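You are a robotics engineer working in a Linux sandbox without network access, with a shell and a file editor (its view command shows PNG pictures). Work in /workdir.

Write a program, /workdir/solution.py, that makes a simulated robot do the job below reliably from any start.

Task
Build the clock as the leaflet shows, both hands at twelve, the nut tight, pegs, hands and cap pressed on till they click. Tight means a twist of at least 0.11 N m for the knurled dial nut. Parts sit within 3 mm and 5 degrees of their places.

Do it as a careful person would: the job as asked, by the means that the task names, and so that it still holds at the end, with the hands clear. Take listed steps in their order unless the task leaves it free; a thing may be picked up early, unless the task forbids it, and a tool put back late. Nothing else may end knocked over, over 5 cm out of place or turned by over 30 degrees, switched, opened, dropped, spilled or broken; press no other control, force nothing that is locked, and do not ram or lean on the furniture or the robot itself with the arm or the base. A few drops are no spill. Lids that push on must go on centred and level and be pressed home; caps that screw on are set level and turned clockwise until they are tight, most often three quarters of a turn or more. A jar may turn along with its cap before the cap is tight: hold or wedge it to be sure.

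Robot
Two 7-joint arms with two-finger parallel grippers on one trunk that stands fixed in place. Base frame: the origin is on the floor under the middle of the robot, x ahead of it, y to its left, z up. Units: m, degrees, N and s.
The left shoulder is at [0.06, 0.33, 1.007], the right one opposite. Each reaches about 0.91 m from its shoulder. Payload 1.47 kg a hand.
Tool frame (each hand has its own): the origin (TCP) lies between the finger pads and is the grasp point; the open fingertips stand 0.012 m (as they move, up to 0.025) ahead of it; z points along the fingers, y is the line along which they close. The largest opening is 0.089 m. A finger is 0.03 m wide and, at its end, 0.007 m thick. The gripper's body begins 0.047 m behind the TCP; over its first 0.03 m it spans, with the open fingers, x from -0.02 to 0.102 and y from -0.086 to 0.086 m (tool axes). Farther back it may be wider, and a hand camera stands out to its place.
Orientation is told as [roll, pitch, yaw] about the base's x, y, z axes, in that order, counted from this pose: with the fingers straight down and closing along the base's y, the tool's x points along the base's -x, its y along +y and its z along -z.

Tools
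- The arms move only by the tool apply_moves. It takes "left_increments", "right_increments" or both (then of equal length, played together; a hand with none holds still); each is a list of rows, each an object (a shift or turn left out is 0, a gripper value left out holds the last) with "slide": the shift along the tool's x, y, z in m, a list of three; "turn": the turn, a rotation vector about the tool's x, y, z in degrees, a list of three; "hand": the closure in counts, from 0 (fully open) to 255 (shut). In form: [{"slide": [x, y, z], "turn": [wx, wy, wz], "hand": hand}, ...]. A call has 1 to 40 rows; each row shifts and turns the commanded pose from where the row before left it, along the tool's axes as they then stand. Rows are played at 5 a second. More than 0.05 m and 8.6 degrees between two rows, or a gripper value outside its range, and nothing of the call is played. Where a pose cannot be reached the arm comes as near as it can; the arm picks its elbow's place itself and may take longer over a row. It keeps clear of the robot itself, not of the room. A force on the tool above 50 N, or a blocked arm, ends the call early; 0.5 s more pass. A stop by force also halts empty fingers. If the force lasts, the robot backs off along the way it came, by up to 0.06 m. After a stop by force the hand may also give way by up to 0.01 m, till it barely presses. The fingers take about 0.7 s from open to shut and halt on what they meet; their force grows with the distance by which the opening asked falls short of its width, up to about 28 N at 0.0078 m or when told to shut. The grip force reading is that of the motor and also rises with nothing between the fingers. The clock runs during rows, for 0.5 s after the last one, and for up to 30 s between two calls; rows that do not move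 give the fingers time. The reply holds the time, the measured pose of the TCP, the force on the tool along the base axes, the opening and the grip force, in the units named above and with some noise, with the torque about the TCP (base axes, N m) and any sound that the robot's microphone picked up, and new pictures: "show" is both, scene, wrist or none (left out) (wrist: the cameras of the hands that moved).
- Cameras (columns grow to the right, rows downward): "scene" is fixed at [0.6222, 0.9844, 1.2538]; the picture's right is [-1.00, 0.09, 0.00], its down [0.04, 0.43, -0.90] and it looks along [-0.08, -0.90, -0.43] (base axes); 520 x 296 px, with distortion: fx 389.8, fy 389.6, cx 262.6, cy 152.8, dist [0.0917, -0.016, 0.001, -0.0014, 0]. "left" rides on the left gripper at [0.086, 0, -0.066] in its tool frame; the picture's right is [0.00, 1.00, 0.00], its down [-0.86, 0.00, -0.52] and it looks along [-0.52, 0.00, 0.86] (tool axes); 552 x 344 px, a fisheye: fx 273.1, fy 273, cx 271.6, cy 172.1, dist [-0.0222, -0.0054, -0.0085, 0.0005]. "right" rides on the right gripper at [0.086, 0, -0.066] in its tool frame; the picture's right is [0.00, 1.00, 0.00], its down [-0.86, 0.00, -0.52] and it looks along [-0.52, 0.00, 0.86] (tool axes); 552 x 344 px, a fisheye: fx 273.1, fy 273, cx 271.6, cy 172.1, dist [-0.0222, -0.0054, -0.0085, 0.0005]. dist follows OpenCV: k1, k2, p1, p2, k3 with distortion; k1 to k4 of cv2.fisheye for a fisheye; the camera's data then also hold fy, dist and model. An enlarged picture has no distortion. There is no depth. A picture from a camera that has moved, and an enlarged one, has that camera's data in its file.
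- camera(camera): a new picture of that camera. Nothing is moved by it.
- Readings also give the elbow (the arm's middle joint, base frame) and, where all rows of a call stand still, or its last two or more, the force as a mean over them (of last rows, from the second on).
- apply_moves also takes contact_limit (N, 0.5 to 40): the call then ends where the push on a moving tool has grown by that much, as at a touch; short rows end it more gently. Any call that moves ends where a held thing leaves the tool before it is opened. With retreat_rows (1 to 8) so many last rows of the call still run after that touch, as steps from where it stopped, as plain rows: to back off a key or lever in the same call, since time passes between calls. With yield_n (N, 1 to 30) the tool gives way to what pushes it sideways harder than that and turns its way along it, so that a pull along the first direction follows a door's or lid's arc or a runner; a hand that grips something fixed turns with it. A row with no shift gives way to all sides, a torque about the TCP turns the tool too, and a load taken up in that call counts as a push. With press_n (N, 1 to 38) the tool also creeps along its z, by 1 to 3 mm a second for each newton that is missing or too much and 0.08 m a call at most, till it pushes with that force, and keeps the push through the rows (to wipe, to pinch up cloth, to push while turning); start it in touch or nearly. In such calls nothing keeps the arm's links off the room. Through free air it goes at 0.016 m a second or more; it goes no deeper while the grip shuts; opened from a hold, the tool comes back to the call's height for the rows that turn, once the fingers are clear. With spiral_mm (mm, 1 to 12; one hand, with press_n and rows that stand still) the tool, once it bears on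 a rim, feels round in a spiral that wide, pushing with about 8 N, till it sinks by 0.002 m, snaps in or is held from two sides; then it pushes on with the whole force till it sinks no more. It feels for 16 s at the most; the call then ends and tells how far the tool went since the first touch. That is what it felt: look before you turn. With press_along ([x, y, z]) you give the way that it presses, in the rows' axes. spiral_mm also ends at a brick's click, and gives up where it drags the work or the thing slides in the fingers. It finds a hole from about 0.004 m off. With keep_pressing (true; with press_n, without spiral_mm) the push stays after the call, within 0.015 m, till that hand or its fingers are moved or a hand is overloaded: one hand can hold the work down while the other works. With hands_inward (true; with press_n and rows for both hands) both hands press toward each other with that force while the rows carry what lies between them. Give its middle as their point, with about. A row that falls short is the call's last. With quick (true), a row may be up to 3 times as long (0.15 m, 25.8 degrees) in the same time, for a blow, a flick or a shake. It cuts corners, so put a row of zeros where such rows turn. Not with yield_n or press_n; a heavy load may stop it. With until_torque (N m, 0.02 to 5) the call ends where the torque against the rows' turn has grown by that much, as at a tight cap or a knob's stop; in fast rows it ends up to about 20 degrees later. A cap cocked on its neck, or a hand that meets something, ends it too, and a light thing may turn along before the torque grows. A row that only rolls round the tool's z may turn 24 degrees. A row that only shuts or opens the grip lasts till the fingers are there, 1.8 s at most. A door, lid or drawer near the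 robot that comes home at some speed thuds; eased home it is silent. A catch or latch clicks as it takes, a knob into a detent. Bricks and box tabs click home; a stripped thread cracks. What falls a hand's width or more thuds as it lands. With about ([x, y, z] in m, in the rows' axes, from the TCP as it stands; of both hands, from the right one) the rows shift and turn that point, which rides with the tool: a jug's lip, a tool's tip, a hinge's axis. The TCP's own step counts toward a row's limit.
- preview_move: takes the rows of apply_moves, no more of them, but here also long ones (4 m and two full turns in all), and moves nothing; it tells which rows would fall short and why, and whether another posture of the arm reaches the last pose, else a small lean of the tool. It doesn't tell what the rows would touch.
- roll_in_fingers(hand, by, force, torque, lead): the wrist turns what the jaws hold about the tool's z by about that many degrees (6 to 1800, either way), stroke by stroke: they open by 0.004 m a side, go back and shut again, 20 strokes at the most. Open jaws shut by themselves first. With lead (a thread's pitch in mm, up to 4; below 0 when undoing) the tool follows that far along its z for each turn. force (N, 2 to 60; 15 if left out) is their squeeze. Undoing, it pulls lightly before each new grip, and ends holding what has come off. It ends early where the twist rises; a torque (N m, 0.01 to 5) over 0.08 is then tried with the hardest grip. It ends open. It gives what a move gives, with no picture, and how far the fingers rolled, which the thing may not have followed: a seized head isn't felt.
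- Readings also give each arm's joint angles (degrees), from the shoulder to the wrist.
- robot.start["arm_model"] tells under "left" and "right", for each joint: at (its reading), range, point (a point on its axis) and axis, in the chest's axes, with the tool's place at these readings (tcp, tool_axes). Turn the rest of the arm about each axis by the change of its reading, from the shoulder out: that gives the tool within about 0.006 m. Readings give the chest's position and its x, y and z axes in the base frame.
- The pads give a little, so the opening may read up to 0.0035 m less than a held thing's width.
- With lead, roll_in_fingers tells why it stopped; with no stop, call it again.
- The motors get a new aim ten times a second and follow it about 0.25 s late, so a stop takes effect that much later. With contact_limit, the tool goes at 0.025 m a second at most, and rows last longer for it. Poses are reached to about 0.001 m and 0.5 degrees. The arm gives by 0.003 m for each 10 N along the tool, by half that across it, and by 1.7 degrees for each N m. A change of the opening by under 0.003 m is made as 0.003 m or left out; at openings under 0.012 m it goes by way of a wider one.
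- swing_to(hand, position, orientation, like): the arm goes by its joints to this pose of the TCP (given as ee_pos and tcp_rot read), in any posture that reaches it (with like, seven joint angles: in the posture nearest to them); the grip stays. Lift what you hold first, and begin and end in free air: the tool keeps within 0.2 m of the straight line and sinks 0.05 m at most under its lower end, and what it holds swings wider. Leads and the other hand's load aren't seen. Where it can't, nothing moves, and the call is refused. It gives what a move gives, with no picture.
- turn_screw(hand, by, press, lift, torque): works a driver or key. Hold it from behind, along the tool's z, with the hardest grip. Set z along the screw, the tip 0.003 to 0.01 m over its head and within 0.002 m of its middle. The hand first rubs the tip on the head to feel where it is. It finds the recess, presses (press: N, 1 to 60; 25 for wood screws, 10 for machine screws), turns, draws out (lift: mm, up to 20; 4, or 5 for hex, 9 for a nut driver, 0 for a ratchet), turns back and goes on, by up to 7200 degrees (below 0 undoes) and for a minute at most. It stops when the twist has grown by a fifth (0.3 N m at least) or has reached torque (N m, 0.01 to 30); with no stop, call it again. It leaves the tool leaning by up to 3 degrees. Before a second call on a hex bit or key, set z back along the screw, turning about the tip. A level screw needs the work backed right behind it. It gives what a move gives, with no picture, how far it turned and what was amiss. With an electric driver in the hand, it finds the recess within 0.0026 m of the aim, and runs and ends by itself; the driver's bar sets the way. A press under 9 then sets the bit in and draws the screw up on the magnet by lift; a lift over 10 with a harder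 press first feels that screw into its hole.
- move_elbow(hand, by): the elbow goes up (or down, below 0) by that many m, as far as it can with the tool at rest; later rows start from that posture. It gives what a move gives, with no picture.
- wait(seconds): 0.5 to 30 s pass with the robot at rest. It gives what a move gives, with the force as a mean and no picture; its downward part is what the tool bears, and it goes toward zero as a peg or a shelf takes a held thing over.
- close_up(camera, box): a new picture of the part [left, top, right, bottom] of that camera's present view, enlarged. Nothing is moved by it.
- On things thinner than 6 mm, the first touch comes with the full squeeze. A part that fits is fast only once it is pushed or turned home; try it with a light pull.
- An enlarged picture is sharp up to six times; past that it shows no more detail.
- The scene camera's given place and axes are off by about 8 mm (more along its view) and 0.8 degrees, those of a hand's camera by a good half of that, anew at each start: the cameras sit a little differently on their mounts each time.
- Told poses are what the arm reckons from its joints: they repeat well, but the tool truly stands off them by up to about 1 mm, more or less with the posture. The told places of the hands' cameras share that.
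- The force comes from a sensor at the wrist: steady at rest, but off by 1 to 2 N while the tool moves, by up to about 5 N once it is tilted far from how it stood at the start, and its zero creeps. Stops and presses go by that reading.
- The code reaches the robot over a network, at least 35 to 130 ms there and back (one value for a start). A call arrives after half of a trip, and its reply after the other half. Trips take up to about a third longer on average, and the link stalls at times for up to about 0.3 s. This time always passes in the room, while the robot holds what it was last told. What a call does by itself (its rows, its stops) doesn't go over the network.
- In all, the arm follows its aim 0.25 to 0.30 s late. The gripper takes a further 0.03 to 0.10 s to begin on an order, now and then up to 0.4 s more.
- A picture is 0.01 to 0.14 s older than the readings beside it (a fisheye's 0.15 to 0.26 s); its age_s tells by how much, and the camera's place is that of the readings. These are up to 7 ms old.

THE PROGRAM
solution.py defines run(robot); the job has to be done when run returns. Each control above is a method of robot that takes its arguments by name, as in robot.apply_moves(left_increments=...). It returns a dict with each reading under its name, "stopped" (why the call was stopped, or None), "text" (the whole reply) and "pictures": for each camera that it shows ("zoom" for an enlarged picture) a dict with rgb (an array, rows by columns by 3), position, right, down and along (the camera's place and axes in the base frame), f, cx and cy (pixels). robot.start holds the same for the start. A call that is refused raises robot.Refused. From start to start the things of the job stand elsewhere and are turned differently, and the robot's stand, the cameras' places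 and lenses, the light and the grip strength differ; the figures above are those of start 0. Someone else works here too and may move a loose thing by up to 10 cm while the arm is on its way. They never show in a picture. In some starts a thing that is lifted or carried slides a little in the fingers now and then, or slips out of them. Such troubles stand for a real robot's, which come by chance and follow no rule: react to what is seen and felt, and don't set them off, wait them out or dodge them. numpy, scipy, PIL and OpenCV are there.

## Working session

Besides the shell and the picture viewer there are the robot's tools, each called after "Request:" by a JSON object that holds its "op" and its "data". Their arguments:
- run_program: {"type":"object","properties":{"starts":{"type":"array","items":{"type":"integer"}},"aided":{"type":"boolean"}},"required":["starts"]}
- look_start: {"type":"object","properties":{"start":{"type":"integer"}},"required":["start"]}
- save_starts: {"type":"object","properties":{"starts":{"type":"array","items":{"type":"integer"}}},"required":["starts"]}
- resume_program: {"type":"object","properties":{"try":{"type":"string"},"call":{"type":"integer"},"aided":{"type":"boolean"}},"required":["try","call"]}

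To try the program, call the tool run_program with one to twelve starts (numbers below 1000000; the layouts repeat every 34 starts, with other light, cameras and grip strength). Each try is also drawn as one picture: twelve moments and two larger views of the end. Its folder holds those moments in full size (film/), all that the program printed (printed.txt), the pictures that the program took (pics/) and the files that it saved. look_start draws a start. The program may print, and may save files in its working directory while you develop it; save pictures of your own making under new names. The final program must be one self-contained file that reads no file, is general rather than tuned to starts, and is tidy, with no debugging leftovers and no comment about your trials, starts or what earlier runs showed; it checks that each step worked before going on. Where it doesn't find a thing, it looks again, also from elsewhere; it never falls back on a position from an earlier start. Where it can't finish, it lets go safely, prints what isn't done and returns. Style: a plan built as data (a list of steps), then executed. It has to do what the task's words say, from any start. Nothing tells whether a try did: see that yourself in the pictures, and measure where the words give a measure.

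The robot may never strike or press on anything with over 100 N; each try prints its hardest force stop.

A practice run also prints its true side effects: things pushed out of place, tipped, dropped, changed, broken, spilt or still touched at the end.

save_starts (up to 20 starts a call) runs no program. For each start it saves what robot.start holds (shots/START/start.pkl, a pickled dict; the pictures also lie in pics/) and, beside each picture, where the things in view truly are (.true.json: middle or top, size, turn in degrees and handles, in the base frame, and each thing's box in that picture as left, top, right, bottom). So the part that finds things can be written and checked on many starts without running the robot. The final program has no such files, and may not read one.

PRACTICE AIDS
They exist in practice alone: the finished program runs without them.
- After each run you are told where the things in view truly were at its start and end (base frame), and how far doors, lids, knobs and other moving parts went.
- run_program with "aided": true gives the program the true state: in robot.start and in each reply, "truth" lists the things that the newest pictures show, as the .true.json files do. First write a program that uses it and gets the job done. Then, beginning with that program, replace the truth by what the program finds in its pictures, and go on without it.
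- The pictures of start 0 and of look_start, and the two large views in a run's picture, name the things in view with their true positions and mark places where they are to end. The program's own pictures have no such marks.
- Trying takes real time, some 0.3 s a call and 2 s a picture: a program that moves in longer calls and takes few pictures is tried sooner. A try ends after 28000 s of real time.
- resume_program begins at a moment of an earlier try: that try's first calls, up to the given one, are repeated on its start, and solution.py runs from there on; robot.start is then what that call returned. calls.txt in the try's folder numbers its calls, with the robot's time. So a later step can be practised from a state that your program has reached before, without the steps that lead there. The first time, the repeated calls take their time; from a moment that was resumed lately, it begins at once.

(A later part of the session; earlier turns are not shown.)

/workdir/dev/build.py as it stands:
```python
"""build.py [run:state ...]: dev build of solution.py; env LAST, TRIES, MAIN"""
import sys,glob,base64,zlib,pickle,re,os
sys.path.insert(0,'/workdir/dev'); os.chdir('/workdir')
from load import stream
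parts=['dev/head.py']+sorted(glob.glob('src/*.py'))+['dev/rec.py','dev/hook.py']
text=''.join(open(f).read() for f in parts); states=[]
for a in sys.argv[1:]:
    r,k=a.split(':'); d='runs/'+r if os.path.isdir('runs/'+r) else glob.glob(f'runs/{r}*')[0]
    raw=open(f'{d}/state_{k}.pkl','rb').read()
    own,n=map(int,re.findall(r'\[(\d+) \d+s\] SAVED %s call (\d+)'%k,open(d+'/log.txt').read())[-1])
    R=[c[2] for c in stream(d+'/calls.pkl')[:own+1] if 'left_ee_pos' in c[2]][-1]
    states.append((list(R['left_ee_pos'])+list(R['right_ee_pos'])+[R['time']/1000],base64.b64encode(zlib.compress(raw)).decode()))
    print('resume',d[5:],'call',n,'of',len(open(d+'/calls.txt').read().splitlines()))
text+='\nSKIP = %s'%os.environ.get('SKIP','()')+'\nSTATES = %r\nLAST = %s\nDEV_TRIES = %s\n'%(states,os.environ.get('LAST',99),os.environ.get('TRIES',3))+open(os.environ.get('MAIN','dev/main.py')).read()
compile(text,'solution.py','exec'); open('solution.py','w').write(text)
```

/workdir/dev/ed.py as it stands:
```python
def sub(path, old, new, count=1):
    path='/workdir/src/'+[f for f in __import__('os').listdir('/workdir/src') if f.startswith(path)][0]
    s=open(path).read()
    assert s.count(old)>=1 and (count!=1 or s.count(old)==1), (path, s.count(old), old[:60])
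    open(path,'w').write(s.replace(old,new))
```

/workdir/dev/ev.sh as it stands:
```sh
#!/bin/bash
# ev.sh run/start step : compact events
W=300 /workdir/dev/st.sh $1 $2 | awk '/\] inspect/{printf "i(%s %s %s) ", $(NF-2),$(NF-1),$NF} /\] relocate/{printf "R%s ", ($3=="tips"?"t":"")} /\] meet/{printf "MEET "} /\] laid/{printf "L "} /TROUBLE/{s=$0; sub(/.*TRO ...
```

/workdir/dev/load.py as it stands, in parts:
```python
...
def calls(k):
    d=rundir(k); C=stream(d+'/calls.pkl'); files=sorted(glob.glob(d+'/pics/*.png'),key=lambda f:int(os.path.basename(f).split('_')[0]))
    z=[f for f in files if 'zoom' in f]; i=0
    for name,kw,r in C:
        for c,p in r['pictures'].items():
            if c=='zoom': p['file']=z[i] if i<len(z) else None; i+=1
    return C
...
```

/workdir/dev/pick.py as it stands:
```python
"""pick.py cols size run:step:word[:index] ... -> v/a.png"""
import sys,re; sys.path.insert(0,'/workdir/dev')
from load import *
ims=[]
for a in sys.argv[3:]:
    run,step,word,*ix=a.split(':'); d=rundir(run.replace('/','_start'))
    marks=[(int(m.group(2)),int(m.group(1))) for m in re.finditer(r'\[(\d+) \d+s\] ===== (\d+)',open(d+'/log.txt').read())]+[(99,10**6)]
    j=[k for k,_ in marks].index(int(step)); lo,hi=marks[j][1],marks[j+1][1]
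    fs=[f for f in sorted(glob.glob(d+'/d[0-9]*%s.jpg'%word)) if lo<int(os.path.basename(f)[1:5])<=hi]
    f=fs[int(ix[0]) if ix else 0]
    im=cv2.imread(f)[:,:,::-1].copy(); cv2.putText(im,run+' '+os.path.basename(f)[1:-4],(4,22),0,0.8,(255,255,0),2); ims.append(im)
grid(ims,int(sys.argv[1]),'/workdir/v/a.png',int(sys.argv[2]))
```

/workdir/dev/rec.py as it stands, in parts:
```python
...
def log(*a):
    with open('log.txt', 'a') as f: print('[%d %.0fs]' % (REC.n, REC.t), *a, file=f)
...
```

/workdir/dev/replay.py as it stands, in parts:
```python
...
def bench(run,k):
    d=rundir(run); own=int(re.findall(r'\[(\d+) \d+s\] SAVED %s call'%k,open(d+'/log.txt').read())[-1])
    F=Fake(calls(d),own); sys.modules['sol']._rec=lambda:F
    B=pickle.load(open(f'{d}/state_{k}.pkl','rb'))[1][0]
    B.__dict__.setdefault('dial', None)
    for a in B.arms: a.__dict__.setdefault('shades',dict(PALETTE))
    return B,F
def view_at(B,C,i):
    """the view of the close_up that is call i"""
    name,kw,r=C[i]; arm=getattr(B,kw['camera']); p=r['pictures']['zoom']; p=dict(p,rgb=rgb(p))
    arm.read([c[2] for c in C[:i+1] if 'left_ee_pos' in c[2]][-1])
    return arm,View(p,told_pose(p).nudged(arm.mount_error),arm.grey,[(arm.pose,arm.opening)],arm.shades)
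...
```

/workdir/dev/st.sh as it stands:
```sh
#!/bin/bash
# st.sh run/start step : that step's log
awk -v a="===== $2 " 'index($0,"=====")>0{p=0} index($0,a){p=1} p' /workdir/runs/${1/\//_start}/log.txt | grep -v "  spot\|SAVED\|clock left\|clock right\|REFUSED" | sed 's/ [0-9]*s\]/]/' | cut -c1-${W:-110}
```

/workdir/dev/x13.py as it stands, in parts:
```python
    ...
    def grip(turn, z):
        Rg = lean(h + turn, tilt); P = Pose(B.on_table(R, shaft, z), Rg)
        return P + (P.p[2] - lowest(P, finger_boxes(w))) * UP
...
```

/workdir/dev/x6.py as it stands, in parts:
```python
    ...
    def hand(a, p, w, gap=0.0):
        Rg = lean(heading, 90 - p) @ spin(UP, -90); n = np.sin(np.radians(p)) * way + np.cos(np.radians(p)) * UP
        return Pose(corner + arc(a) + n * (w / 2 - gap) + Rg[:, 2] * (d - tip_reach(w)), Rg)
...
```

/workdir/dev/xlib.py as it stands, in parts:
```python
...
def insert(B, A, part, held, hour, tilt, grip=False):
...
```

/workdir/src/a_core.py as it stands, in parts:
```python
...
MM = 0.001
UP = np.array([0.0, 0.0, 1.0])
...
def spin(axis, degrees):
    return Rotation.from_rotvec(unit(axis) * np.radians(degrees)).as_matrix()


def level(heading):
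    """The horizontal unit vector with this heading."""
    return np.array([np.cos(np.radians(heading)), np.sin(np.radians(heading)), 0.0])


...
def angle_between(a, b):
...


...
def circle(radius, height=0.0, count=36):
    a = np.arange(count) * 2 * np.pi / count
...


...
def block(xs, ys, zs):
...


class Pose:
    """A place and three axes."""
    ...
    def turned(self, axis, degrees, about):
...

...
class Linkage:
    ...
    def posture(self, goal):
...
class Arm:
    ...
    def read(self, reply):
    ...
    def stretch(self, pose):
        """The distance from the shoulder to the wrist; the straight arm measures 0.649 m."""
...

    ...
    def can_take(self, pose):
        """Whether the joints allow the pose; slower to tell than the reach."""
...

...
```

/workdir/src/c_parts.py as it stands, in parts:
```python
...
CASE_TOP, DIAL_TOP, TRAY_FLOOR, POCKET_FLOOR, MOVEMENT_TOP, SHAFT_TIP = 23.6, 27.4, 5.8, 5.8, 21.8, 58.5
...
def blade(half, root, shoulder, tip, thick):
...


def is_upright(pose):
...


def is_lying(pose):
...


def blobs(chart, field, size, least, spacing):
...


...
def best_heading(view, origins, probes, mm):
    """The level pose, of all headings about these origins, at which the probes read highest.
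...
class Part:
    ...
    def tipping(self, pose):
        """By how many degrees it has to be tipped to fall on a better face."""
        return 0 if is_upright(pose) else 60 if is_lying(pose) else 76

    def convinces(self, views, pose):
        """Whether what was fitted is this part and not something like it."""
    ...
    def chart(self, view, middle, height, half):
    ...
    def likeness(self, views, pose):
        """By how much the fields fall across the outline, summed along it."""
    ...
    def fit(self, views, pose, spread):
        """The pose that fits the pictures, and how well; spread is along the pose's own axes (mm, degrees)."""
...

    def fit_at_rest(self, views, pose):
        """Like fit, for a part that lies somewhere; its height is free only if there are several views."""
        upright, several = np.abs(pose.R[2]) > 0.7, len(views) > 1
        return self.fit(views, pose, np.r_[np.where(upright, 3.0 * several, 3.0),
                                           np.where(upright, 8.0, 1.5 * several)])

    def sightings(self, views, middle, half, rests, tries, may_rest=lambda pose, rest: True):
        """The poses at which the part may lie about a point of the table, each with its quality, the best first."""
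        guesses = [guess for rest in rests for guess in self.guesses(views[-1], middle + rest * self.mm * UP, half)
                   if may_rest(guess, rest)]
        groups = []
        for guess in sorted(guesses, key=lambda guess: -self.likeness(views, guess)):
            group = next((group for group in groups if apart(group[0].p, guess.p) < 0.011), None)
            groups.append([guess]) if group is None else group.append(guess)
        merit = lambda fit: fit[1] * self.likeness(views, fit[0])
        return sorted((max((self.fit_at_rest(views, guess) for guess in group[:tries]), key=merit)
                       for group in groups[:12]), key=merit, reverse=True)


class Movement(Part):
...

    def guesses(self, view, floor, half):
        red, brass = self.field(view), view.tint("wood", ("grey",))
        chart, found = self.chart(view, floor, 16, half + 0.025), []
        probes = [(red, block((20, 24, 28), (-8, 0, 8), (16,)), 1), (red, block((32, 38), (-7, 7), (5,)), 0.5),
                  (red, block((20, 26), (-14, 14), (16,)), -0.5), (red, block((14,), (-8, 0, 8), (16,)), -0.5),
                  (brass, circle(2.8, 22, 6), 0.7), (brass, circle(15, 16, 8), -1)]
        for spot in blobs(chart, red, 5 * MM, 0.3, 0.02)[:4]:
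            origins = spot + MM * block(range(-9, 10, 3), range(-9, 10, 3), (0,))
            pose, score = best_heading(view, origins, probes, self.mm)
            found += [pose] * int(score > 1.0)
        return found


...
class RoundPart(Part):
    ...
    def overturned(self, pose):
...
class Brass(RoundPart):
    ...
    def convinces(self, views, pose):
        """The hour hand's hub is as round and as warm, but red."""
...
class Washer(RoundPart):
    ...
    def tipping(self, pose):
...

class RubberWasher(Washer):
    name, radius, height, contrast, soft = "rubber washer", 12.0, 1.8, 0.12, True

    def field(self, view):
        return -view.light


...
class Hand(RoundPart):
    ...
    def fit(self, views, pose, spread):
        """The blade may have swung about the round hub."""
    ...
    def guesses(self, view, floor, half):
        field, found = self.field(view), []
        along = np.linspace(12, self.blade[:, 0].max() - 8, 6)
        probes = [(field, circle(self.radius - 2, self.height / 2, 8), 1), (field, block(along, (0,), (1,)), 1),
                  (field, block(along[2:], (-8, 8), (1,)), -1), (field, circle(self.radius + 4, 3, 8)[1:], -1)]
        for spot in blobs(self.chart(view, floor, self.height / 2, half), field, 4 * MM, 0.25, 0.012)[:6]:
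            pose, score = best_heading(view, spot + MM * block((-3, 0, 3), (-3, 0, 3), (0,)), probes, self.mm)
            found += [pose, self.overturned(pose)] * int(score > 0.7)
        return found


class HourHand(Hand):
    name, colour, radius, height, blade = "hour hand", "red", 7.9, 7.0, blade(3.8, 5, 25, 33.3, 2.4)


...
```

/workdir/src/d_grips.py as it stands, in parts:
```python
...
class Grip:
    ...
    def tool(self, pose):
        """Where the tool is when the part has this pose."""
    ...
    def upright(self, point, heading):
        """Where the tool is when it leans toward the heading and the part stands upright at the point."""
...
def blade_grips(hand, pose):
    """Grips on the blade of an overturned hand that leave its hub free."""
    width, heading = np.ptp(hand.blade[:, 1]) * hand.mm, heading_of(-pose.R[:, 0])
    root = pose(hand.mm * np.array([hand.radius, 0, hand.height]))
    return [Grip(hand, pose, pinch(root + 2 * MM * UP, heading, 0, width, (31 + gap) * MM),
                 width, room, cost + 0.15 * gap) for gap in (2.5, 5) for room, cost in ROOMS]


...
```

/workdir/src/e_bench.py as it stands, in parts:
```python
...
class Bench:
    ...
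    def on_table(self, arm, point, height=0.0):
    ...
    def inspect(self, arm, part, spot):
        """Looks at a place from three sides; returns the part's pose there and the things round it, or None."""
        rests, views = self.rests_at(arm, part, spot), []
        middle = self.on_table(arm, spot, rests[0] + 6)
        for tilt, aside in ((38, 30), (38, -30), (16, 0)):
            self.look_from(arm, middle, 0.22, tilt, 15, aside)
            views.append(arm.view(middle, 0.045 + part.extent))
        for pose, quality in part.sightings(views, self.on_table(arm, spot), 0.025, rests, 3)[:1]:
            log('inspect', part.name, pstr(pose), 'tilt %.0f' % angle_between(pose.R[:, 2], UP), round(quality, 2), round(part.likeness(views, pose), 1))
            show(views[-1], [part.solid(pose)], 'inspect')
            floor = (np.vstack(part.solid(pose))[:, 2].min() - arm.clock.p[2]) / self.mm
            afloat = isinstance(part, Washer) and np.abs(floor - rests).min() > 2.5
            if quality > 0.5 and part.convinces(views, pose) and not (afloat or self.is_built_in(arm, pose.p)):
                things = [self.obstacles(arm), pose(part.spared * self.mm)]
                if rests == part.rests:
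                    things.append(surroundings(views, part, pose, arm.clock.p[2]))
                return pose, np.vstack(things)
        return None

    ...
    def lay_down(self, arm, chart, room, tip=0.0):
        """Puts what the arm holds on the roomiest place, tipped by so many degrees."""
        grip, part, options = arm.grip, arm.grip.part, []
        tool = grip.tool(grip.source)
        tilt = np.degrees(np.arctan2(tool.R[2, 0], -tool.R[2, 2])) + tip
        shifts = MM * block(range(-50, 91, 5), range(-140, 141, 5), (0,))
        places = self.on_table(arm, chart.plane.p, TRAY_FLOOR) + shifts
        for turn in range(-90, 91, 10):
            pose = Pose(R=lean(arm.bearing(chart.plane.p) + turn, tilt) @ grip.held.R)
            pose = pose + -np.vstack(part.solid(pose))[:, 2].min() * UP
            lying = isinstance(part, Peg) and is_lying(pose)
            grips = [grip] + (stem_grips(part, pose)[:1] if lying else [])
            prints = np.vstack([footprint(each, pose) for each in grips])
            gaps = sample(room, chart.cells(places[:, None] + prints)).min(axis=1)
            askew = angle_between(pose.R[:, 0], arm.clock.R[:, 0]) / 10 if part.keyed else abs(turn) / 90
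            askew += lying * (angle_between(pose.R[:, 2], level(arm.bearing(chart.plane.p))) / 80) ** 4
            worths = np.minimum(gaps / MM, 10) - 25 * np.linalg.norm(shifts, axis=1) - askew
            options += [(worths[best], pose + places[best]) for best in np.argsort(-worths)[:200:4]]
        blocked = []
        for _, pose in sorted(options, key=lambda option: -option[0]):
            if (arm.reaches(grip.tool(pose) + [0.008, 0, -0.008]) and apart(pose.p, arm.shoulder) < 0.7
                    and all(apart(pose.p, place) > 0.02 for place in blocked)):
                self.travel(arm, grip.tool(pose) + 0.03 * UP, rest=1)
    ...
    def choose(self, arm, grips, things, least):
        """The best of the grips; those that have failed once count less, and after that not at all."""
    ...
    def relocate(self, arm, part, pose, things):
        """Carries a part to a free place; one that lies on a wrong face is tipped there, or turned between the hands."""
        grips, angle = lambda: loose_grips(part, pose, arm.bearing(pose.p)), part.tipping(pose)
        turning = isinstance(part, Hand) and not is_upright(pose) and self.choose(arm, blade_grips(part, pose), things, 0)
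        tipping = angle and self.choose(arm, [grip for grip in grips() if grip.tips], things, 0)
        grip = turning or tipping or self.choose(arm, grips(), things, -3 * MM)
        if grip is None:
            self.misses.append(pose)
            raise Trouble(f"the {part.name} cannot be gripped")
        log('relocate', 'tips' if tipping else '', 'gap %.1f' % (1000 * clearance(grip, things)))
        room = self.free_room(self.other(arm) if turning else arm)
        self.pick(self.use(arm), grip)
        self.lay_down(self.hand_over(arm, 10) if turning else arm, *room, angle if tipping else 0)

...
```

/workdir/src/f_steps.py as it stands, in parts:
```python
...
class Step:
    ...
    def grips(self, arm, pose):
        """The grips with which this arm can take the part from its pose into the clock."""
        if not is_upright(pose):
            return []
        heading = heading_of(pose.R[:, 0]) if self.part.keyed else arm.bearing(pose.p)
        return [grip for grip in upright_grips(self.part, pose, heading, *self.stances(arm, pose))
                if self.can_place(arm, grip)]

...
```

View /workdir/v/a.png

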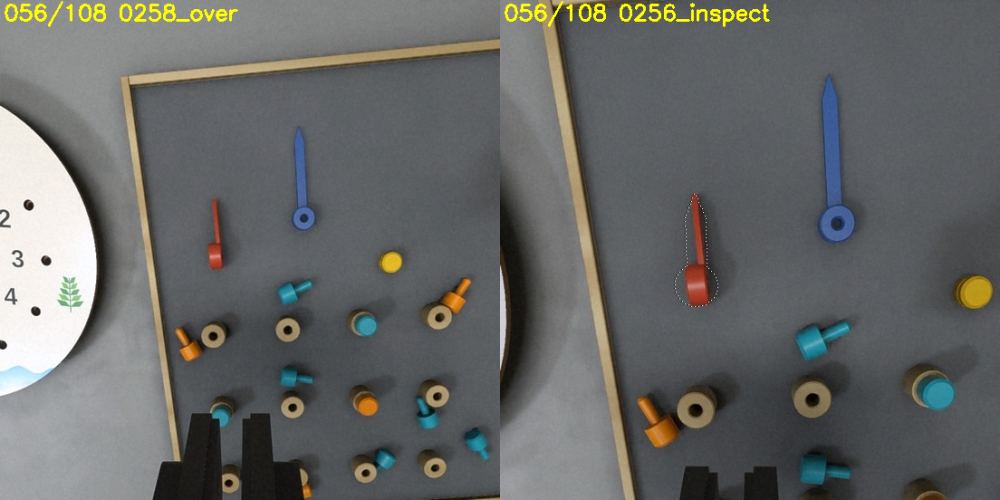

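```bash
cd /workdir && W=150 dev/st.sh 056/111 20 | awk -F'[][]' '$2>295' | grep -v weight; python dev/pick.py 4 250 056/111:20:inspect:3 056/111:20:inspect:4 056/111:20:meet 056/111:20:close:6
```

```text
[311] inspect hour hand ([714.5, -245.6, 747.4], [177.1, 31.0, -0.3]) tilt 180 0.97 65.9
[311] relocate  gap 2.6
[317] close [0.1, 0.1, 0.0] 0.78 w 16.3 cost 0.40 ([12.0, 0.0, 18.9], [-0.2, -0.2, -15.0])
[321] picked [0.0, -0.3, 0.1] w 16.0 [-0.6  0.1  0.1] 27.9
[327] laid [700.0, -293.8, 745.5] worth 8.0 [0.9, 0.4, 1.8]
[341] inspect hour hand ([700.5, -293.3, 746.9], [178.6, 4.0, -0.0]) tilt 179 0.92 64.0
[341] relocate  gap 9.2
[347] close [-0.2, 0.1, 0.0] 0.94 w 16.5 cost 0.15 ([0.0, -0.1, 18.7], [-1.3, -0.1, -0.0])
[351] picked [-0.1, 0.2, -0.1] w 16.7 [-0.4  0.2  0.2] 27.9
[357] laid [705.0, -213.8, 745.6] worth 7.9 [0.6, 0.4, 1.4]
[371] inspect hour hand ([705.6, -213.5, 746.9], [179.7, -5.3, 0.2]) tilt 180 0.94 65.4
[371] relocate  gap 5.0
[381] close [-0.1, 0.3, 0.0] 0.99 w 8.0 cost 0.38 ([26.8, 0.0, 19.5], [0.2, 0.3, -180.0])
[385] picked [0.2, -0.1, 0.2] w 8.5 [-0.2  0.  -0.1] 27.7
[393] in hand [-0.3, -0.3, -0.1] [-1.3 -2.3  0. ] 0.93
[398] meet [587.2, -189.6, 930.3] [2.3, -1.3, 0.0] 0.18 tilt 10 [ -19.1   37.6    4.6  110.1   80.4   97.  -102.5] [ 21.4  42.1   5.7  94.5 110.1  69.
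[400] taken [1.7, 0.4, -0.1] w 16.7 [2.2 0.1 0.1]
[408] laid [575.7, 279.6, 736.7] worth 1.5 [0.2, -1.1, -1.9]
[422] inspect hour hand ([575.9, 279.9, 736.0], [0.1, -0.3, 86.1]) tilt 0 1.0 60.9
[425] close [0.0, 0.0, 0.0] 0.0 w 16.6 cost 0.00 ([-14.5, 0.0, 26.8], [173.1, -0.0, 49.2])
[425] TROUBLE the hour hand has moved
[436] sits ([0.1, 0.1, 7.7], [-0.0, -0.0, 21.0]) 0.1 0.3
[462] inspect hour hand ([550.7, 223.5, 736.4], [-0.2, 0.1, 91.3]) tilt 0 1.0 60.0
[465] close [0.0, -0.3, 0.0] 0.98 w 16.6 cost 0.00 ([-14.5, 0.0, 26.8], [172.9, -0.0, 49.9])
[470] picked [-0.4, 0.4, 0.8] w 16.7 [-0.3  0.1  0.7] 28.2
[476] shaft [0.4, -0.7, 0.0] 0.84
[477] in hand [0.4, 0.0, 0.4] [ 0.   0.6 -0.8] 0.94
[483] feel [0.0, 0.0, 0.0] [-0.3, -0.6, 5.6] through 5.8
[484] in hand [-0.1, 0.1, 0.1] [0.  0.7 0.1] 0.96
[484] askew -0.1
[488] press 0:-0 0:3.2 1:4.8 6:5.3 7:6 [-0.7, 0.6, -6.0] True
[496] sits ([-0.2, -0.3, -2.7], [0.0, 0.0, 0.1]) 0.99 63.0
```

View /workdir/v/a.png

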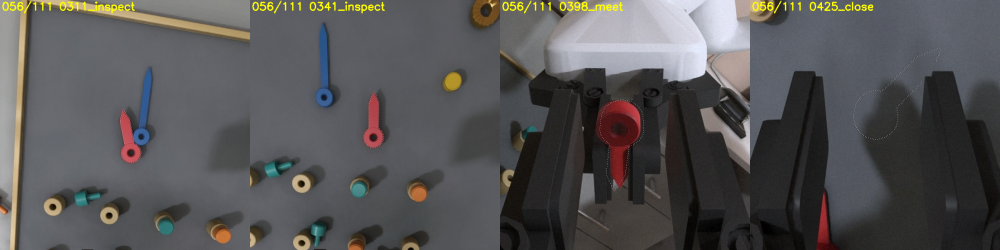

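```bash
cd /workdir && python - <<'E'
import sys,re; sys.path.insert(0,'dev')
from ed import sub
s=open('src/c_parts.py').read()
a=s.index('''
    def fit_at_rest(self, views, pose):
        """It may lean on something."""'''); b=s.index('''

class RubberWasher''')
open('src/c_parts.py','w').write(s[:a]+s[b:])
sub('c','''    def sightings(self, views''','''    def fit_leaning(self, views, pose):
        """Like fit, for a part that is propped up on something."""
        guesses = [pose.turned(level(heading), slope, pose.p) + rise * MM * UP
                   for heading, slope, rise in product(range(0, 360, 30), (20, 40), (-2, 2, 6))]
        return self.fit(views, max(guesses, key=lambda guess: self.likeness(views, guess)), (3, 3, 3, 15, 15, 5))

    def sightings(self, views''')
sub('c','return 0 if is_upright(pose) else 60 if is_lying(pose) else 76','return 60 if is_lying(pose) else 76 if pose.R[2, 2] < 0 else 0')
sub('c','''            found += [pose, self.overturned(pose)] * int(score > 0.7)
''','''            found += [pose, self.overturned(pose), *self.on_edge(pose)] * int(score > 0.7)
''')
sub('c','''    def guesses(self, view, floor, half):
        field, found = self.field(view), []
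''','''    def on_edge(self, pose):
        """The two poses in which it rests on the hub's rim and the blade's tip."""
        dip = np.degrees(np.arcsin(self.radius / self.blade[:, 0].max()))
        return [pose @ Pose(self.radius * self.mm * UP, spin([0, 1, 0], dip) @ spin([1, 0, 0], roll))
                @ Pose(-self.height / 2 * self.mm * UP) for roll in (-90, 90)]

    def guesses(self, view, floor, half):
        field, found = self.field(view), []
''')
sub('e','''0.025, rests, 3)[:1]:
''','''0.025, rests, 3)[:1]:
            if quality < 0.6 and part.convinces(views, pose):
                leaning = part.fit_leaning(views, pose)
                pose, quality = leaning if leaning[1] > 0.7 else (pose, quality)
''')
sub('e','''        turning = isinstance(part, Hand) and not is_upright(pose) and self.choose(arm, blade_grips(part, pose), things, 0)
''','''        turning = self.choose(arm, blade_grips(part, pose), things, 0)
''')
sub('d','''    width, heading = np.ptp(hand.blade''','''    if not isinstance(hand, Hand) or pose.R[2, 2] > -0.97:
        return []
    width, heading = np.ptp(hand.blade''')
sub('e','''        """Puts what the arm holds on the roomiest place, tipped by so many degrees."""''','''        """Puts what the arm holds on the roomiest place, tipped ahead by so many degrees.

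        A part that stands on edge and is held by its faces is leant sideways, so that it falls upright.
        """''')
sub('e','''        shifts = MM * block(range(-50, 91, 5)''','''        roll = spin([1, 0, 0], -40 * round(grip.held.R[1, 2]) * bool(part.tipping(grip.source)))
        shifts = MM * block(range(-50, 91, 5)''')
sub('e','tilt) @ grip.held.R)','tilt) @ roll @ grip.held.R)')
sub('e','''            askew = angle_between(pose.R[:, 0], arm.clock.R[:, 0]) / 10 if part.keyed else abs(turn) / 90''','''            askew = angle_between(pose.R[:, 1], arm.clock.R[:, 1]) / 10 if part.keyed else abs(turn) / 90''')
sub('f','''        if not is_upright(pose):
            return []''','''        if angle_between(pose.R[:, 2], UP) > 12:
            return []''')
E
N=3 python dev/q15.py 20 056_start108 056_start110; grep -h "\] inspect" runs/05[34]*/log.txt runs/046*/log.txt | awk '{t=$(NF-2); if(t>5&&t<45&&$(NF-1)>0.5) print $4,$5,t,$(NF-1),$NF}' | sort | uniq -c | head -20; cat dev/q13.py
```

```text
056_start108 227 was 1 0.99 48.9 now [(1, 5.8, 0.99, 48.9)] [] 0.5s
056_start108 256 was 1 0.49 31.2 now [(1, 8.8, 0.5, 31.1)] [] 0.3s
056_start108 493 was 1 0.48 30.4 now [(89, 5.4, 1.0, 48.5)] [] 0.3s
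056_start110 273 was 0 0.98 62.4 now [(0, 5.6, 0.98, 62.4)] [] 0.5s
056_start110 302 was 1 1.0 63.6 now [(1, 5.6, 1.0, 63.6)] [] 0.5s
056_start110 330 was 0 0.91 56.5 now [(0, 6.6, 0.91, 56.5)] [] 0.3s
"""first 'sits' / 'shaft' per step over runs"""
import sys,re,glob,collections
S=collections.defaultdict(list)
for d in sorted(sum([glob.glob('/workdir/runs/%s_*'%p) for p in sys.argv[2:]],[])):
    try: L=open(d+'/log.txt').read().split('\n')
    except Exception: continue
    k=None
    for l in L:
        m=re.search(r'===== (\d+)',l)
        if m: k=int(m.group(1)); first=True
        if first and '] '+sys.argv[1] in l:
            t=l.split(')')[-1].split(']')[-1].split()
            if t: S[6 if 6<=k<18 else k].append((tuple(map(float,t)),d.split('/')[-1].replace('_start','/')))
            first=False
for k in sorted(S): print(k,len(S[k]),[(a,b) for a,b in sorted(S[k])[:9]])
```

```bash
cd /workdir && cat > dev/q18.py <<'E'
import sys; sys.path.insert(0,'/workdir/dev')
from replay import *
B,F=bench('056_start108',20); C=F.C; part=HourHand(B.mm)
for l in open('runs/056_start108/log.txt'):
    if '] inspect hour' in l:
        i=int(l[1:].split()[0]); ix=[j for j in range(i-14,i+1) if C[j][0]=='close_up'][-3:]
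        av=[view_at(B,C,j) for j in ix]; arm=av[0][0]; views=[v for _,v in av]
        spot=np.array(eval(re.search(r'\((\[.*?\])',l).group(1)))/1000
        G=sorted(part.guesses(views[-1],B.on_table(arm,spot,TRAY_FLOOR),0.025),key=lambda p:-part.likeness(views,p))
        print(i,[(round(angle_between(p.R[:,2],UP)),round(part.likeness(views,p)),round(float(part.fit_at_rest(views,p)[1]),2)) for p in G[:8]])
for i in (258,261,264,307,313,343):
    arm,v=view_at(B,C,i); print(i,[(round(d,1),round(angle_between(p.R[:,2],UP)),round(part.likeness([v],p))) for d,p in B.spot(arm,v,part,spot)])
E
python dev/q18.py
```

```text
227 [(0, 18, 0.99), (180, 18, 0.76), (90, 15, 0.35), (180, 12, 0.25), (0, 10, 0.24), (90, 7, 0.38), (90, 6, 0.27), (90, 4, 0.3)]
256 [(180, 23, 0.4), (0, 19, 0.5), (90, 11, 0.44), (90, 9, 0.59)]
493 [(180, 23, 0.4), (0, 19, 0.5), (90, 9, 1.0), (90, 4, 0.42)]
585 [(180, 17, 0.41), (0, 15, 0.48), (90, 4, 0.45), (90, 0, 0.87)]
612 [(180, 17, 0.39), (0, 12, 0.46), (90, 5, 1.0), (90, 1, 0.43)]
258 [(np.float64(0.1), 91, 47)]
261 [(np.float64(0.1), 91, 41)]
264 []
307 [(np.float64(0.3), 90, 35)]
313 []
343 [(np.float64(0.1), 90, 54)]
```

```bash
cd /workdir && python - <<'E'
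s=open('src/c_parts.py').read()
a=s.index('    def on_edge(self, pose):'); b=s.index('\n\nclass HourHand')
new='''    def guesses(self, view, floor, half):
        """It lies flat, either way up, or on edge on the hub's rim and the blade's tip."""
        field, length, found = self.field(view), self.blade[:, 0].max(), []
        along, dip = np.linspace(12, length - 8, 6), spin([0, 1, 0], np.degrees(np.arcsin(self.radius / length)))
        lies = [Pose()] + [Pose(self.radius * UP, dip @ spin([1, 0, 0], roll)) @ Pose(-self.height / 2 * UP)
                           for roll in (-90, 90)]
        spots = blobs(self.chart(view, floor, self.height / 2, half), field, 4 * MM, 0.25, 0.012)[:6]
        for spot, lie in product(spots, lies):
            probes = [(field, lie(circle(self.radius - 2, self.height / 2, 8)), 1),
                      (field, lie(block(along, (0,), (1,))), 1),
                      (field, block(along[2:], (-8, 8), (1,)), -1), (field, circle(self.radius + 4, 3, 8)[1:], -1)]
            pose, score = best_heading(view, spot + MM * block((-3, 0, 3), (-3, 0, 3), (0,)), probes, self.mm)
            pose = pose @ Pose(lie.p * self.mm, lie.R)
            if score > 0.7:
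                found += [pose] if is_lying(pose) else [pose, self.overturned(pose)]
        return found
'''
open('src/c_parts.py','w').write(s[:a]+new+s[b:])
E
python dev/q18.py; N=2 python dev/q15.py 20 053 056_start111 | cut -c1-90;  N=1 python dev/q15.py 21 053 | cut -c1-90
```

```text
227 [(0, 18, 0.99), (180, 18, 0.76), (90, 16, 0.41), (90, 14, 0.4), (180, 12, 0.25), (90, 12, 0.19), (0, 10, 0.24), (90, 10, 0.24)]
256 [(180, 23, 0.4), (0, 19, 0.5), (90, 17, 0.47), (90, 17, 0.92)]
493 [(180, 23, 0.4), (0, 19, 0.5), (90, 18, 0.71), (90, 16, 0.46)]
585 [(90, 21, 0.88), (180, 17, 0.41), (90, 16, 0.44), (0, 15, 0.48)]
612 [(90, 20, 0.92), (180, 17, 0.39), (90, 16, 0.45), (0, 12, 0.46)]
258 [(np.float64(0.1), 90, 50)]
261 [(np.float64(0.1), 91, 43)]
264 [(np.float64(1.1), 90, 20)]
307 [(np.float64(0.1), 91, 49)]
313 [(np.float64(0.1), 90, 50)]
343 [(np.float64(0.3), 90, 37)]
053_start74 1743 was 1 0.99 70.6 now [(1, 6.8, 0.99, 70.6)] [] 0.7s
053_start75 1371 was 0 1.0 60.9 now [(0, 3.9, 1.0, 60.9)] [] 0.6s
053_start76 1676 was 0 1.0 61.1 now [(0, 5.9, 1.0, 61.1)] [] 0.6s
053_start77 1600 was 1 1.0 61.2 now [(1, 6.5, 1.0, 61.2)] [] 0.6s
053_start78 2108 was 1 0.98 60.8 now [(1, 4.6, 0.97, 60.7)] [] 0.6s
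053_start79 1584 was 1 1.0 67.3 now [(1, 5.0, 1.0, 67.3)] [] 0.6s
053_start80 1511 was 0 0.99 39.6 now [(0, 7.2, 0.99, 39.6)] [] 0.6s
053_start81 1777 was 1 1.0 60.4 now [(1, 4.9, 1.0, 60.3)] [] 0.7s
053_start82 1969 was 0 1.0 64.0 now [(0, 6.1, 1.0, 64.0)] [] 0.7s
053_start83 1478 was 1 1.0 59.4 now [(1, 5.4, 1.0, 59.4)] [] 0.7s
053_start84 1789 was 1 1.0 32.0 now [(1, 5.2, 1.0, 32.0)] [] 0.3s
053_start85 1500 was 1 1.0 55.7 now [(1, 5.1, 1.0, 55.7)] [] 0.7s
056_start111 225 was 0 0.99 67.4 now [(0, 7.5, 0.99, 67.4)] [] 0.3s
056_start111 255 was 0 1.0 67.0 now [(0, 7.8, 1.0, 67.0)] [] 0.6s
053_start74 1795 was 0 1.0 74.0 now [(0, 6.8, 1.0, 74.0)] [] 0.7s
053_start75 1421 was 1 1.0 56.6 now [(1, 4.1, 1.0, 56.6)] [] 0.7s
053_start76 1729 was 0 1.0 68.0 now [(0, 5.8, 1.0, 68.0)] [] 0.7s
053_start77 1644 was 1 0.98 57.0 now [(1, 6.4, 0.98, 57.0)] [] 0.7s
053_start78 2166 was 1 1.0 61.7 now [(1, 4.5, 1.0, 61.7)] [] 0.7s
053_start79 1645 was 1 1.0 64.4 now [(1, 5.1, 1.0, 64.4)] [] 0.7s
053_start80 1582 was 0 0.98 57.7 now [(0, 7.9, 0.98, 57.7)] [] 0.7s
053_start81 1821 was 1 1.0 58.7 now [(1, 4.8, 1.0, 58.7)] [] 0.7s
053_start82 2020 was 0 1.0 58.3 now [(0, 6.1, 1.0, 58.3)] [] 0.6s
053_start83 1530 was 0 1.0 53.8 now [(0, 4.9, 1.0, 53.8)] [] 0.6s
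053_start84 1834 was 1 1.0 65.4 now [(1, 5.4, 1.0, 65.4)] [] 0.7s
053_start85 1543 was 1 0.99 63.4 now [(1, 4.8, 0.99, 63.4)] [] 0.7s
```

```bash
cd /workdir && python - <<'E'
import sys; sys.path.insert(0,'dev')
from ed import sub
sub('e','0.025, rests, 3)[:1]','0.025, rests, 4)[:1]')
E
(echo "DROPS={20:4,21:3}; SEED=2"; cat dev/x19.py) > /tmp/m.py; MAIN=/tmp/m.py TRIES=4 LAST=22 SKIP="range(6,20)" python dev/build.py 056_start108:20d0
```

```text
resume 056_start108 call 245 of 868
```

Request:
{"op": "resume_program", "data": {"try": "056_start108", "call": 245}}

```text
start 108: the program ran to its end; ended at 661 s after 226 calls; force stops 0; side effects: none; picture: runs/057_start108/film.png
truly, at the start (base frame, m): clock case middle [0.746, -0.048, 0.753], turned -86.0 degrees; clock movement middle [0.625, 0.205, 0.77], turned -87.0 degrees; printed clock dial middle [0.77, 0.296, 0.78], turned -87.0 degrees; rubber washer middle [0.609, 0.298, 0.752], turned -87.0 degrees; brass washer middle [0.605, 0.375, 0.752], turned -87.0 degrees; teal hour peg middle [0.61, -0.365, 0.748], turned 67.0 degrees; teal hour peg middle [0.635, -0.436, 0.748], turned -47.0 degrees; orange hour peg middle [0.661, -0.34, 0.756], turned -78.0 degrees; teal hour peg middle [0.639, -0.239, 0.756], turned -78.0 degrees; teal hour peg middle [0.575, -0.224, 0.749], turned -23.0 degrees; orange hour peg middle [0.686, -0.208, 0.748], turned -54.0 degrees; teal hour peg middle [0.67, -0.29, 0.748], turned 0.0 degrees; teal hour peg middle [0.658, -0.389, 0.748], turned -57.0 degrees; orange hour peg middle [0.745, -0.391, 0.748], turned -112.0 degrees; teal hour peg middle [0.733, -0.279, 0.748], turned 32.0 degrees; teal hour peg middle [0.717, -0.328, 0.756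], turned -78.0 degrees
truly, at the end (base frame, m): clock case middle [0.746, -0.048, 0.753], turned -86.0 degrees; clock movement middle [0.732, -0.049, 0.771], turned -86.0 degrees; printed clock dial middle [0.726, -0.049, 0.763], turned -86.0 degrees; rubber washer middle [0.725, -0.049, 0.76], turned -120.0 degrees; brass washer middle [0.605, 0.375, 0.752], turned -87.0 degrees; teal hour peg middle [0.61, -0.365, 0.748], turned 67.0 degrees; teal hour peg middle [0.635, -0.436, 0.748], turned -47.0 degrees; orange hour peg middle [0.661, -0.34, 0.756], turned -78.0 degrees; teal hour peg middle [0.639, -0.239, 0.756], turned -78.0 degrees; teal hour peg middle [0.575, -0.224, 0.749], turned -23.0 degrees; orange hour peg middle [0.686, -0.208, 0.748], turned -54.0 degrees; teal hour peg middle [0.67, -0.29, 0.748], turned 0.0 degrees; teal hour peg middle [0.658, -0.389, 0.748], turned -57.0 degrees; orange hour peg middle [0.745, -0.391, 0.748], turned -112.0 degrees; teal hour peg middle [0.743, -0.339, 0.748], turned -72.0 degrees; teal hour peg middle [0.717, -0.328, 0.756], turned -78.0 degrees
  trouble: the right arm falls short
  trouble: the right arm falls short
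  trouble: the right arm falls short
  trouble: the right arm falls short
  trouble: the right arm falls short
  trouble: the right arm falls short
  trouble: the right arm falls short
  trouble: the right arm falls short
FAILED take 20 0
```

```bash
cd /workdir && W=150 dev/st.sh 057/108 20 | head -12; dev/ev.sh 057/108 21; cat dev/cl.py | head -20
```

```text
[0] ===== 20 press the hour hand on at twelve cpu 0
[11] inspect hour hand ([748.9, -224.1, 749.7], [-90.5, -6.6, 12.8]) tilt 90 0.94 46.6
[11] relocate  gap 3.2
[17] close [-0.5, -0.4, 0.2] 0.98 w 7.7 cost 0.16 ([-1.7, 3.9, 17.3], [89.5, -3.1, 3.2])
[18] TROUBLE the right arm falls short
[22] TROUBLE the right arm falls short
[26] TROUBLE the right arm falls short
[31] TROUBLE the right arm falls short
[50] inspect hour hand ([748.8, -224.6, 749.1], [-91.3, -10.3, 10.0]) tilt 92 0.71 40.6
[50] relocate  gap 3.3
[56] close [-1.1, -0.2, 0.2] 0.97 w 8.0 cost 0.16 ([-2.3, 3.9, 17.1], [88.2, -0.0, 0.0])
[57] TROUBLE the right arm falls short
i(0 0.99 67.6) [99] <DROPPED>
   i(1 0.99 69.8) [129] <DROPPED>
   i(1 1.0 64.1) [159] <DROPPED>
   i(0 0.99 66.6) press:True sits(0.99 74.2) 
"""cl.py run first last: calls in brief"""
import sys; sys.path.insert(0,'/workdir/dev')
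from load import *
C=calls(sys.argv[1])
for i in range(int(sys.argv[2]),min(int(sys.argv[3])+1,len(C))):
    n,kw,r=C[i]; s=kw.get('hand') or ('left' if 'left_increments' in kw else 'right' if 'right_increments' in kw else None)
    if s is None: print(i,n); continue
    o={k:(np.round(v,3).tolist() if not isinstance(v,(str,bool)) else v) for k,v in kw.items() if 'increments' not in k and k!='hand' and (k!='like' or 'refused' in r)}
    if n=='swing_to' and 'refused' not in r: o={}
    print(i,n[:5],s[0],len(kw.get(s+'_increments',[])),o or '',*([r['refused']] if 'refused' in r else [r[s+'_ee_pos'],r[s+'_tcp_rot'],'F',r[s+'_force'],'w',r[s+'_opening'],*([np.round(r[s+'_joint angles']).astype(int).tolist()] if len(sys.argv)>4 else []),(r['stopped'] or '')[:50]]))
```

```bash
cd /workdir && python dev/cl.py 057_start108 15 27 j | cut -c1-170; python - <<'E'
import sys; sys.path.insert(0,'/workdir/dev')
from replay import *
C=calls('057_start108')
for i in (18,22): print([l for l in C[i][2]['text'].split('\n') if 'reach' in l], C[i][1]['right_increments'][:2])
B,F=bench('056_start108',20); a=B.right
for i in (16,18,22):
    a.read(C[i][2]); print(a.stretch(a.pose), a.linkage.posture(a.pose), a.can_take(a.pose), a.can_take(a.pose+-0.03*UP))
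E
```

```text
15 swing r 0  [0.749, -0.2201, 0.8652] [-0.2, -0.1, -167.6] F [-0.1, -0.3, -0.5] w 0.006 [9, 56, 1, 50, -1, 74, -3] 
16 apply r 6  [0.7503, -0.2199, 0.8024] [0.0, 0.2, -167.6] F [0.1, -0.3, 0.0] w 0.0168 [9, 58, 1, 55, -1, 66, -3] 
17 close_up
18 apply r 5  [0.7516, -0.2199, 0.7938] [0.1, -5.1, -167.6] F [0.4, -0.1, -0.7] w 0.0168 [9, 73, 1, 30, -1, 83, -3] 
19 apply l 2  [0.4599, 0.4795, 1.007] [0.3, 24.9, -179.5] F [-0.5, -0.2, 0.3] w 0.0441 [-23, -25, -1, 143, 15, 40, -33] 
20 apply r 2  [0.7519, -0.2201, 0.7943] [0.1, -5.0, -167.6] F [0.3, -0.5, -0.3] w 0.0168 [9, 73, 1, 30, -1, 83, -3] 
21 apply l 3  [0.4599, 0.4795, 1.0071] [0.3, 24.9, -179.5] F [-0.6, -0.2, 0.1] w 0.0441 [-23, -25, -1, 143, 15, 40, -33] 
22 apply r 8  [0.7501, -0.2198, 0.8204] [0.1, -5.1, -167.6] F [0.6, -0.1, -0.4] w 0.0168 [9, 72, 0, 26, -1, 87, -3] 
23 apply l 2  [0.4599, 0.4795, 1.0071] [0.3, 24.9, -179.5] F [-0.6, 0.0, 0.3] w 0.0441 [-23, -25, -1, 143, 15, 40, -33] 
24 apply r 2  [0.7503, -0.2196, 0.8205] [0.1, -5.1, -167.6] F [0.5, -0.3, -0.2] w 0.0168 [9, 72, 0, 26, -1, 87, -3] 
25 apply l 3  [0.4599, 0.4795, 1.0071] [0.3, 24.9, -179.5] F [-0.7, -0.2, 0.3] w 0.0441 [-23, -25, -1, 143, 15, 40, -33] 
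26 apply r 6  [0.7483, -0.2204, 0.8498] [0.2, -4.8, -167.6] F [0.3, -0.2, -0.5] w 0.0168 [9, 72, 0, 23, 0, 90, -3] 
27 apply l 2  [0.4599, 0.4794, 1.007] [0.3, 24.9, -179.5] F [-0.6, -0.1, 0.1] w 0.0441 [-23, -25, -1, 143, 15, 40, -33] 
['right hand out of reach, approached as far as the arm can: row 3 (row 3: the arm is stretched; short by 0.005 m and 3.0 degrees)'] [{'slide': [0.0005709275898753224, 5.0384384046581806e-05, 0.004471446532210283], 'turn': [0.03345817115174171, -3.0513716857895705, -0.14057844711186157]}, {'slide': [0.0008080095781651483, 5.467744349903872e-05, 0.004434688477020427], 'turn': [0.03345817115174171, -3.0513716857895705, -0.14057844711186157]}]
['right hand out of reach, approached as far as the arm can: row 4 (row 4: the arm is stretched; short by 0.009 m and 0.0 degrees)'] [{'slide': [-0.0006536680706074369, 1.30401514840277e-05, -0.007471448856006291], 'turn': [0.0, 0.0, 0.0]}, {'slide': [-0.0006536680706074369, 1.30401514840277e-05, -0.007471448856006291], 'turn': [0.0, 0.0, 0.0]}]
0.6236951686966455 [ 9.07 58.61  0.   54.94  0.02 66.25 -3.34] True True
0.6478180517795924 [ 9.23 73.02 -0.16 29.07 -0.23 82.99 -3.2 ] True True
0.6485319080216905 [ 9.25 72.32 -0.13 26.02 -0.25 86.74 -3.18] True True
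```

```bash
cd /workdir && python - <<'E'
import sys; sys.path.insert(0,'dev')
from ed import sub
sub('e','tool = grip.tool(closer if quality > 0.55 else pose)','tool = grip.tool(closer if quality > 0.55 and arm.stretch(grip.tool(closer)) < 0.637 else pose)')
E
(echo "DROPS={20:6}; SEED=2"; cat dev/x19.py) > /tmp/m.py; MAIN=/tmp/m.py TRIES=4 LAST=21 SKIP="range(6,20)" python dev/build.py 056_start108:20d0
```

```text
resume 056_start108 call 245 of 868
```

Request:
{"op": "resume_program", "data": {"try": "056_start108", "call": 245}}

```text
start 108: the program ran to its end; ended at 1042 s after 468 calls; force stops 0; side effects: none; picture: runs/058_start108/film.png
truly, at the start (base frame, m): clock case middle [0.746, -0.048, 0.753], turned -86.0 degrees; clock movement middle [0.625, 0.205, 0.77], turned -87.0 degrees; printed clock dial middle [0.77, 0.296, 0.78], turned -87.0 degrees; rubber washer middle [0.609, 0.298, 0.752], turned -87.0 degrees; brass washer middle [0.605, 0.375, 0.752], turned -87.0 degrees; teal hour peg middle [0.61, -0.365, 0.748], turned 67.0 degrees; teal hour peg middle [0.635, -0.436, 0.748], turned -47.0 degrees; orange hour peg middle [0.661, -0.34, 0.756], turned -78.0 degrees; teal hour peg middle [0.639, -0.239, 0.756], turned -78.0 degrees; teal hour peg middle [0.575, -0.224, 0.749], turned -23.0 degrees; orange hour peg middle [0.686, -0.208, 0.748], turned -54.0 degrees; teal hour peg middle [0.67, -0.29, 0.748], turned 0.0 degrees; teal hour peg middle [0.658, -0.389, 0.748], turned -57.0 degrees; orange hour peg middle [0.745, -0.391, 0.748], turned -112.0 degrees; teal hour peg middle [0.733, -0.279, 0.748], turned 32.0 degrees; teal hour peg middle [0.717, -0.328, 0.756], turned -78.0 degrees
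truly, at the end (base frame, m): clock case middle [0.746, -0.048, 0.753], turned -86.0 degrees; clock movement middle [0.731, -0.048, 0.771], turned -86.0 degrees; printed clock dial middle [0.726, -0.049, 0.763], turned -86.0 degrees; brass washer middle [0.605, 0.375, 0.752], turned -87.0 degrees; teal hour peg middle [0.612, -0.364, 0.748], turned -116.0 degrees; teal hour peg middle [0.637, -0.434, 0.748], turned -48.0 degrees; orange hour peg middle [0.664, -0.339, 0.756], turned -78.0 degrees; teal hour peg middle [0.641, -0.238, 0.756], turned -78.0 degrees; teal hour peg middle [0.577, -0.223, 0.749], turned -24.0 degrees; orange hour peg middle [0.688, -0.206, 0.748], turned -54.0 degrees; teal hour peg middle [0.671, -0.289, 0.748], turned -179.0 degrees; teal hour peg middle [0.66, -0.387, 0.748], turned -57.0 degrees; orange hour peg middle [0.75, -0.384, 0.748], turned 68.0 degrees; teal hour peg middle [0.734, -0.279, 0.748], turned -143.0 degrees; teal hour peg middle [0.719, -0.327, 0.756], turned -78.0 degrees; orange hour peg middle [0.579, -0.303, 0.748], turned 24.0 degrees
  trouble: something is in the way of the hour hand
  trouble: the hour hand is not in the fingers
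```

```bash
cd /workdir && dev/ev.sh 058/108 20
```

```text
i(91 0.92 46.5) R L i(91 0.87 45.8) R [53] <something is in the way of the hour hand>
   i(89 0.87 46.3) R L i(91 0.84 46.5) Rt L i(0 0.99 49.8) [145] <DROPPED>
   i(91 0.92 47.0) Rt [173] <the hour hand is not in the fingers>
   i(180 0.98 46.6) Rt L L i(179 0.99 44.9) Rt MEET L i(0 0.99 41.4) [294] <DROPPED>
   i(0 1.0 43.2) [323] <DROPPED>
   i(1 0.96 40.8) [354] <DROPPED>
   i(0 0.99 41.6) [384] <DROPPED>
   i(0 0.95 41.1) [414] <DROPPED>
   i(0 0.97 42.0) press:True sits(1.0 41.2) 
```

```bash
cd /workdir && W=130 dev/st.sh 058/108 20 | grep -v "weight\|picked" | head -34 | cut -c1-120;  python dev/pick.py 4 250 058/108:20:inspect:1 058/108:20:close:1 058/108:20:close:3 058/108:20:inspect:5
```

```text
[0] ===== 20 press the hour hand on at twelve cpu 0
[11] inspect hour hand ([748.9, -224.1, 749.5], [-90.6, -6.8, 12.8]) tilt 91 0.92 46.5
[11] relocate  gap 3.2
[17] close [-0.6, -0.3, 0.1] 0.93 w 7.7 cost 0.16 ([-1.7, 3.9, 17.3], [89.4, -3.0, 3.1])
[28] laid [703.2, -420.6, 748.9] worth 1.8 [0.5, 0.2, 2.4]
[43] inspect hour hand ([704.5, -413.0, 749.6], [-91.0, 7.4, -1.6]) tilt 91 0.87 45.8
[43] relocate  gap 3.3
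[49] close [-0.7, -0.3, 0.2] 0.96 w 7.9 cost 0.15 ([-2.3, 3.9, 17.2], [88.7, -2.8, 2.9])
[53] TROUBLE something is in the way of the hour hand
[69] inspect hour hand ([704.6, -413.5, 749.4], [-89.2, 7.2, -1.4]) tilt 89 0.87 46.3
[69] relocate  gap 3.2
[75] close [-1.1, 0.1, 0.2] 0.87 w 7.7 cost 0.15 ([-1.7, 3.9, 17.4], [90.5, -3.0, 2.9])
[85] laid [728.2, -235.6, 748.8] worth 3.4 [1.0, -0.2, 1.2]
[100] inspect hour hand ([730.3, -229.6, 749.3], [-91.3, -1.0, 6.3]) tilt 91 0.84 46.5
[100] relocate tips gap 3.2
[106] close [0.4, -1.7, 0.0] 0.96 w 45.2 cost 1.15 ([-12.7, -14.0, 18.2], [74.6, 70.3, 69.9])
[118] laid [708.2, -410.6, 746.7] worth 3.6 [0.2, -0.8, -2.0]
[134] inspect hour hand ([719.2, -418.9, 742.3], [0.4, 0.3, 5.2]) tilt 0 0.99 49.8
[137] close [0.0, 0.0, 0.0] 0.99 w 17.4 cost 0.00 ([-14.5, 0.0, 26.8], [-172.6, -0.2, -49.9])
[145] TROUBLE DROPPED
[162] inspect hour hand ([722.4, -398.2, 750.2], [90.5, -12.1, -20.7]) tilt 91 0.92 47.0
[162] relocate tips gap 4.6
[168] close [0.7, 0.5, -0.1] 0.98 w 45.0 cost 0.70 ([-12.7, 14.0, 18.3], [-76.8, 69.6, -71.2])
[173] TROUBLE the hour hand is not in the fingers
[190] inspect hour hand ([728.5, -419.0, 750.1], [-179.6, 9.2, 0.3]) tilt 180 0.98 46.6
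[190] relocate tips gap 4.5
[196] close [-0.2, -0.3, 0.0] 1.0 w 17.1 cost 0.77 ([-11.4, 0.0, 20.9], [-6.0, 2.2, -134.9])
[207] laid [693.2, -330.6, 768.2] worth 4.7 [0.8, -0.4, 3.0]
[212] laid [753.2, -240.6, 768.2] worth 3.8 [-0.1, 0.4, 2.7]
[226] inspect hour hand ([772.4, -237.0, 749.9], [75.3, 163.3, 1.2]) tilt 179 0.99 44.9
[226] relocate tips gap 5.1
[236] close [0.0, -0.2, 0.0] 1.0 w 8.4 cost 0.38 ([27.2, 0.1, 19.2], [0.2, 1.2, -180.0])
[250] in hand [-0.1, 0.0, -0.1] [-1.1 -1.9  0.2] 0.99
[255] meet [585.7, -187.8, 946.1] [-0.6, -0.7, 0.0] 0.82 tilt 10 [ -18.8   35.1    4.   111.5   80.5   97.7 -101.5] [ 21
```

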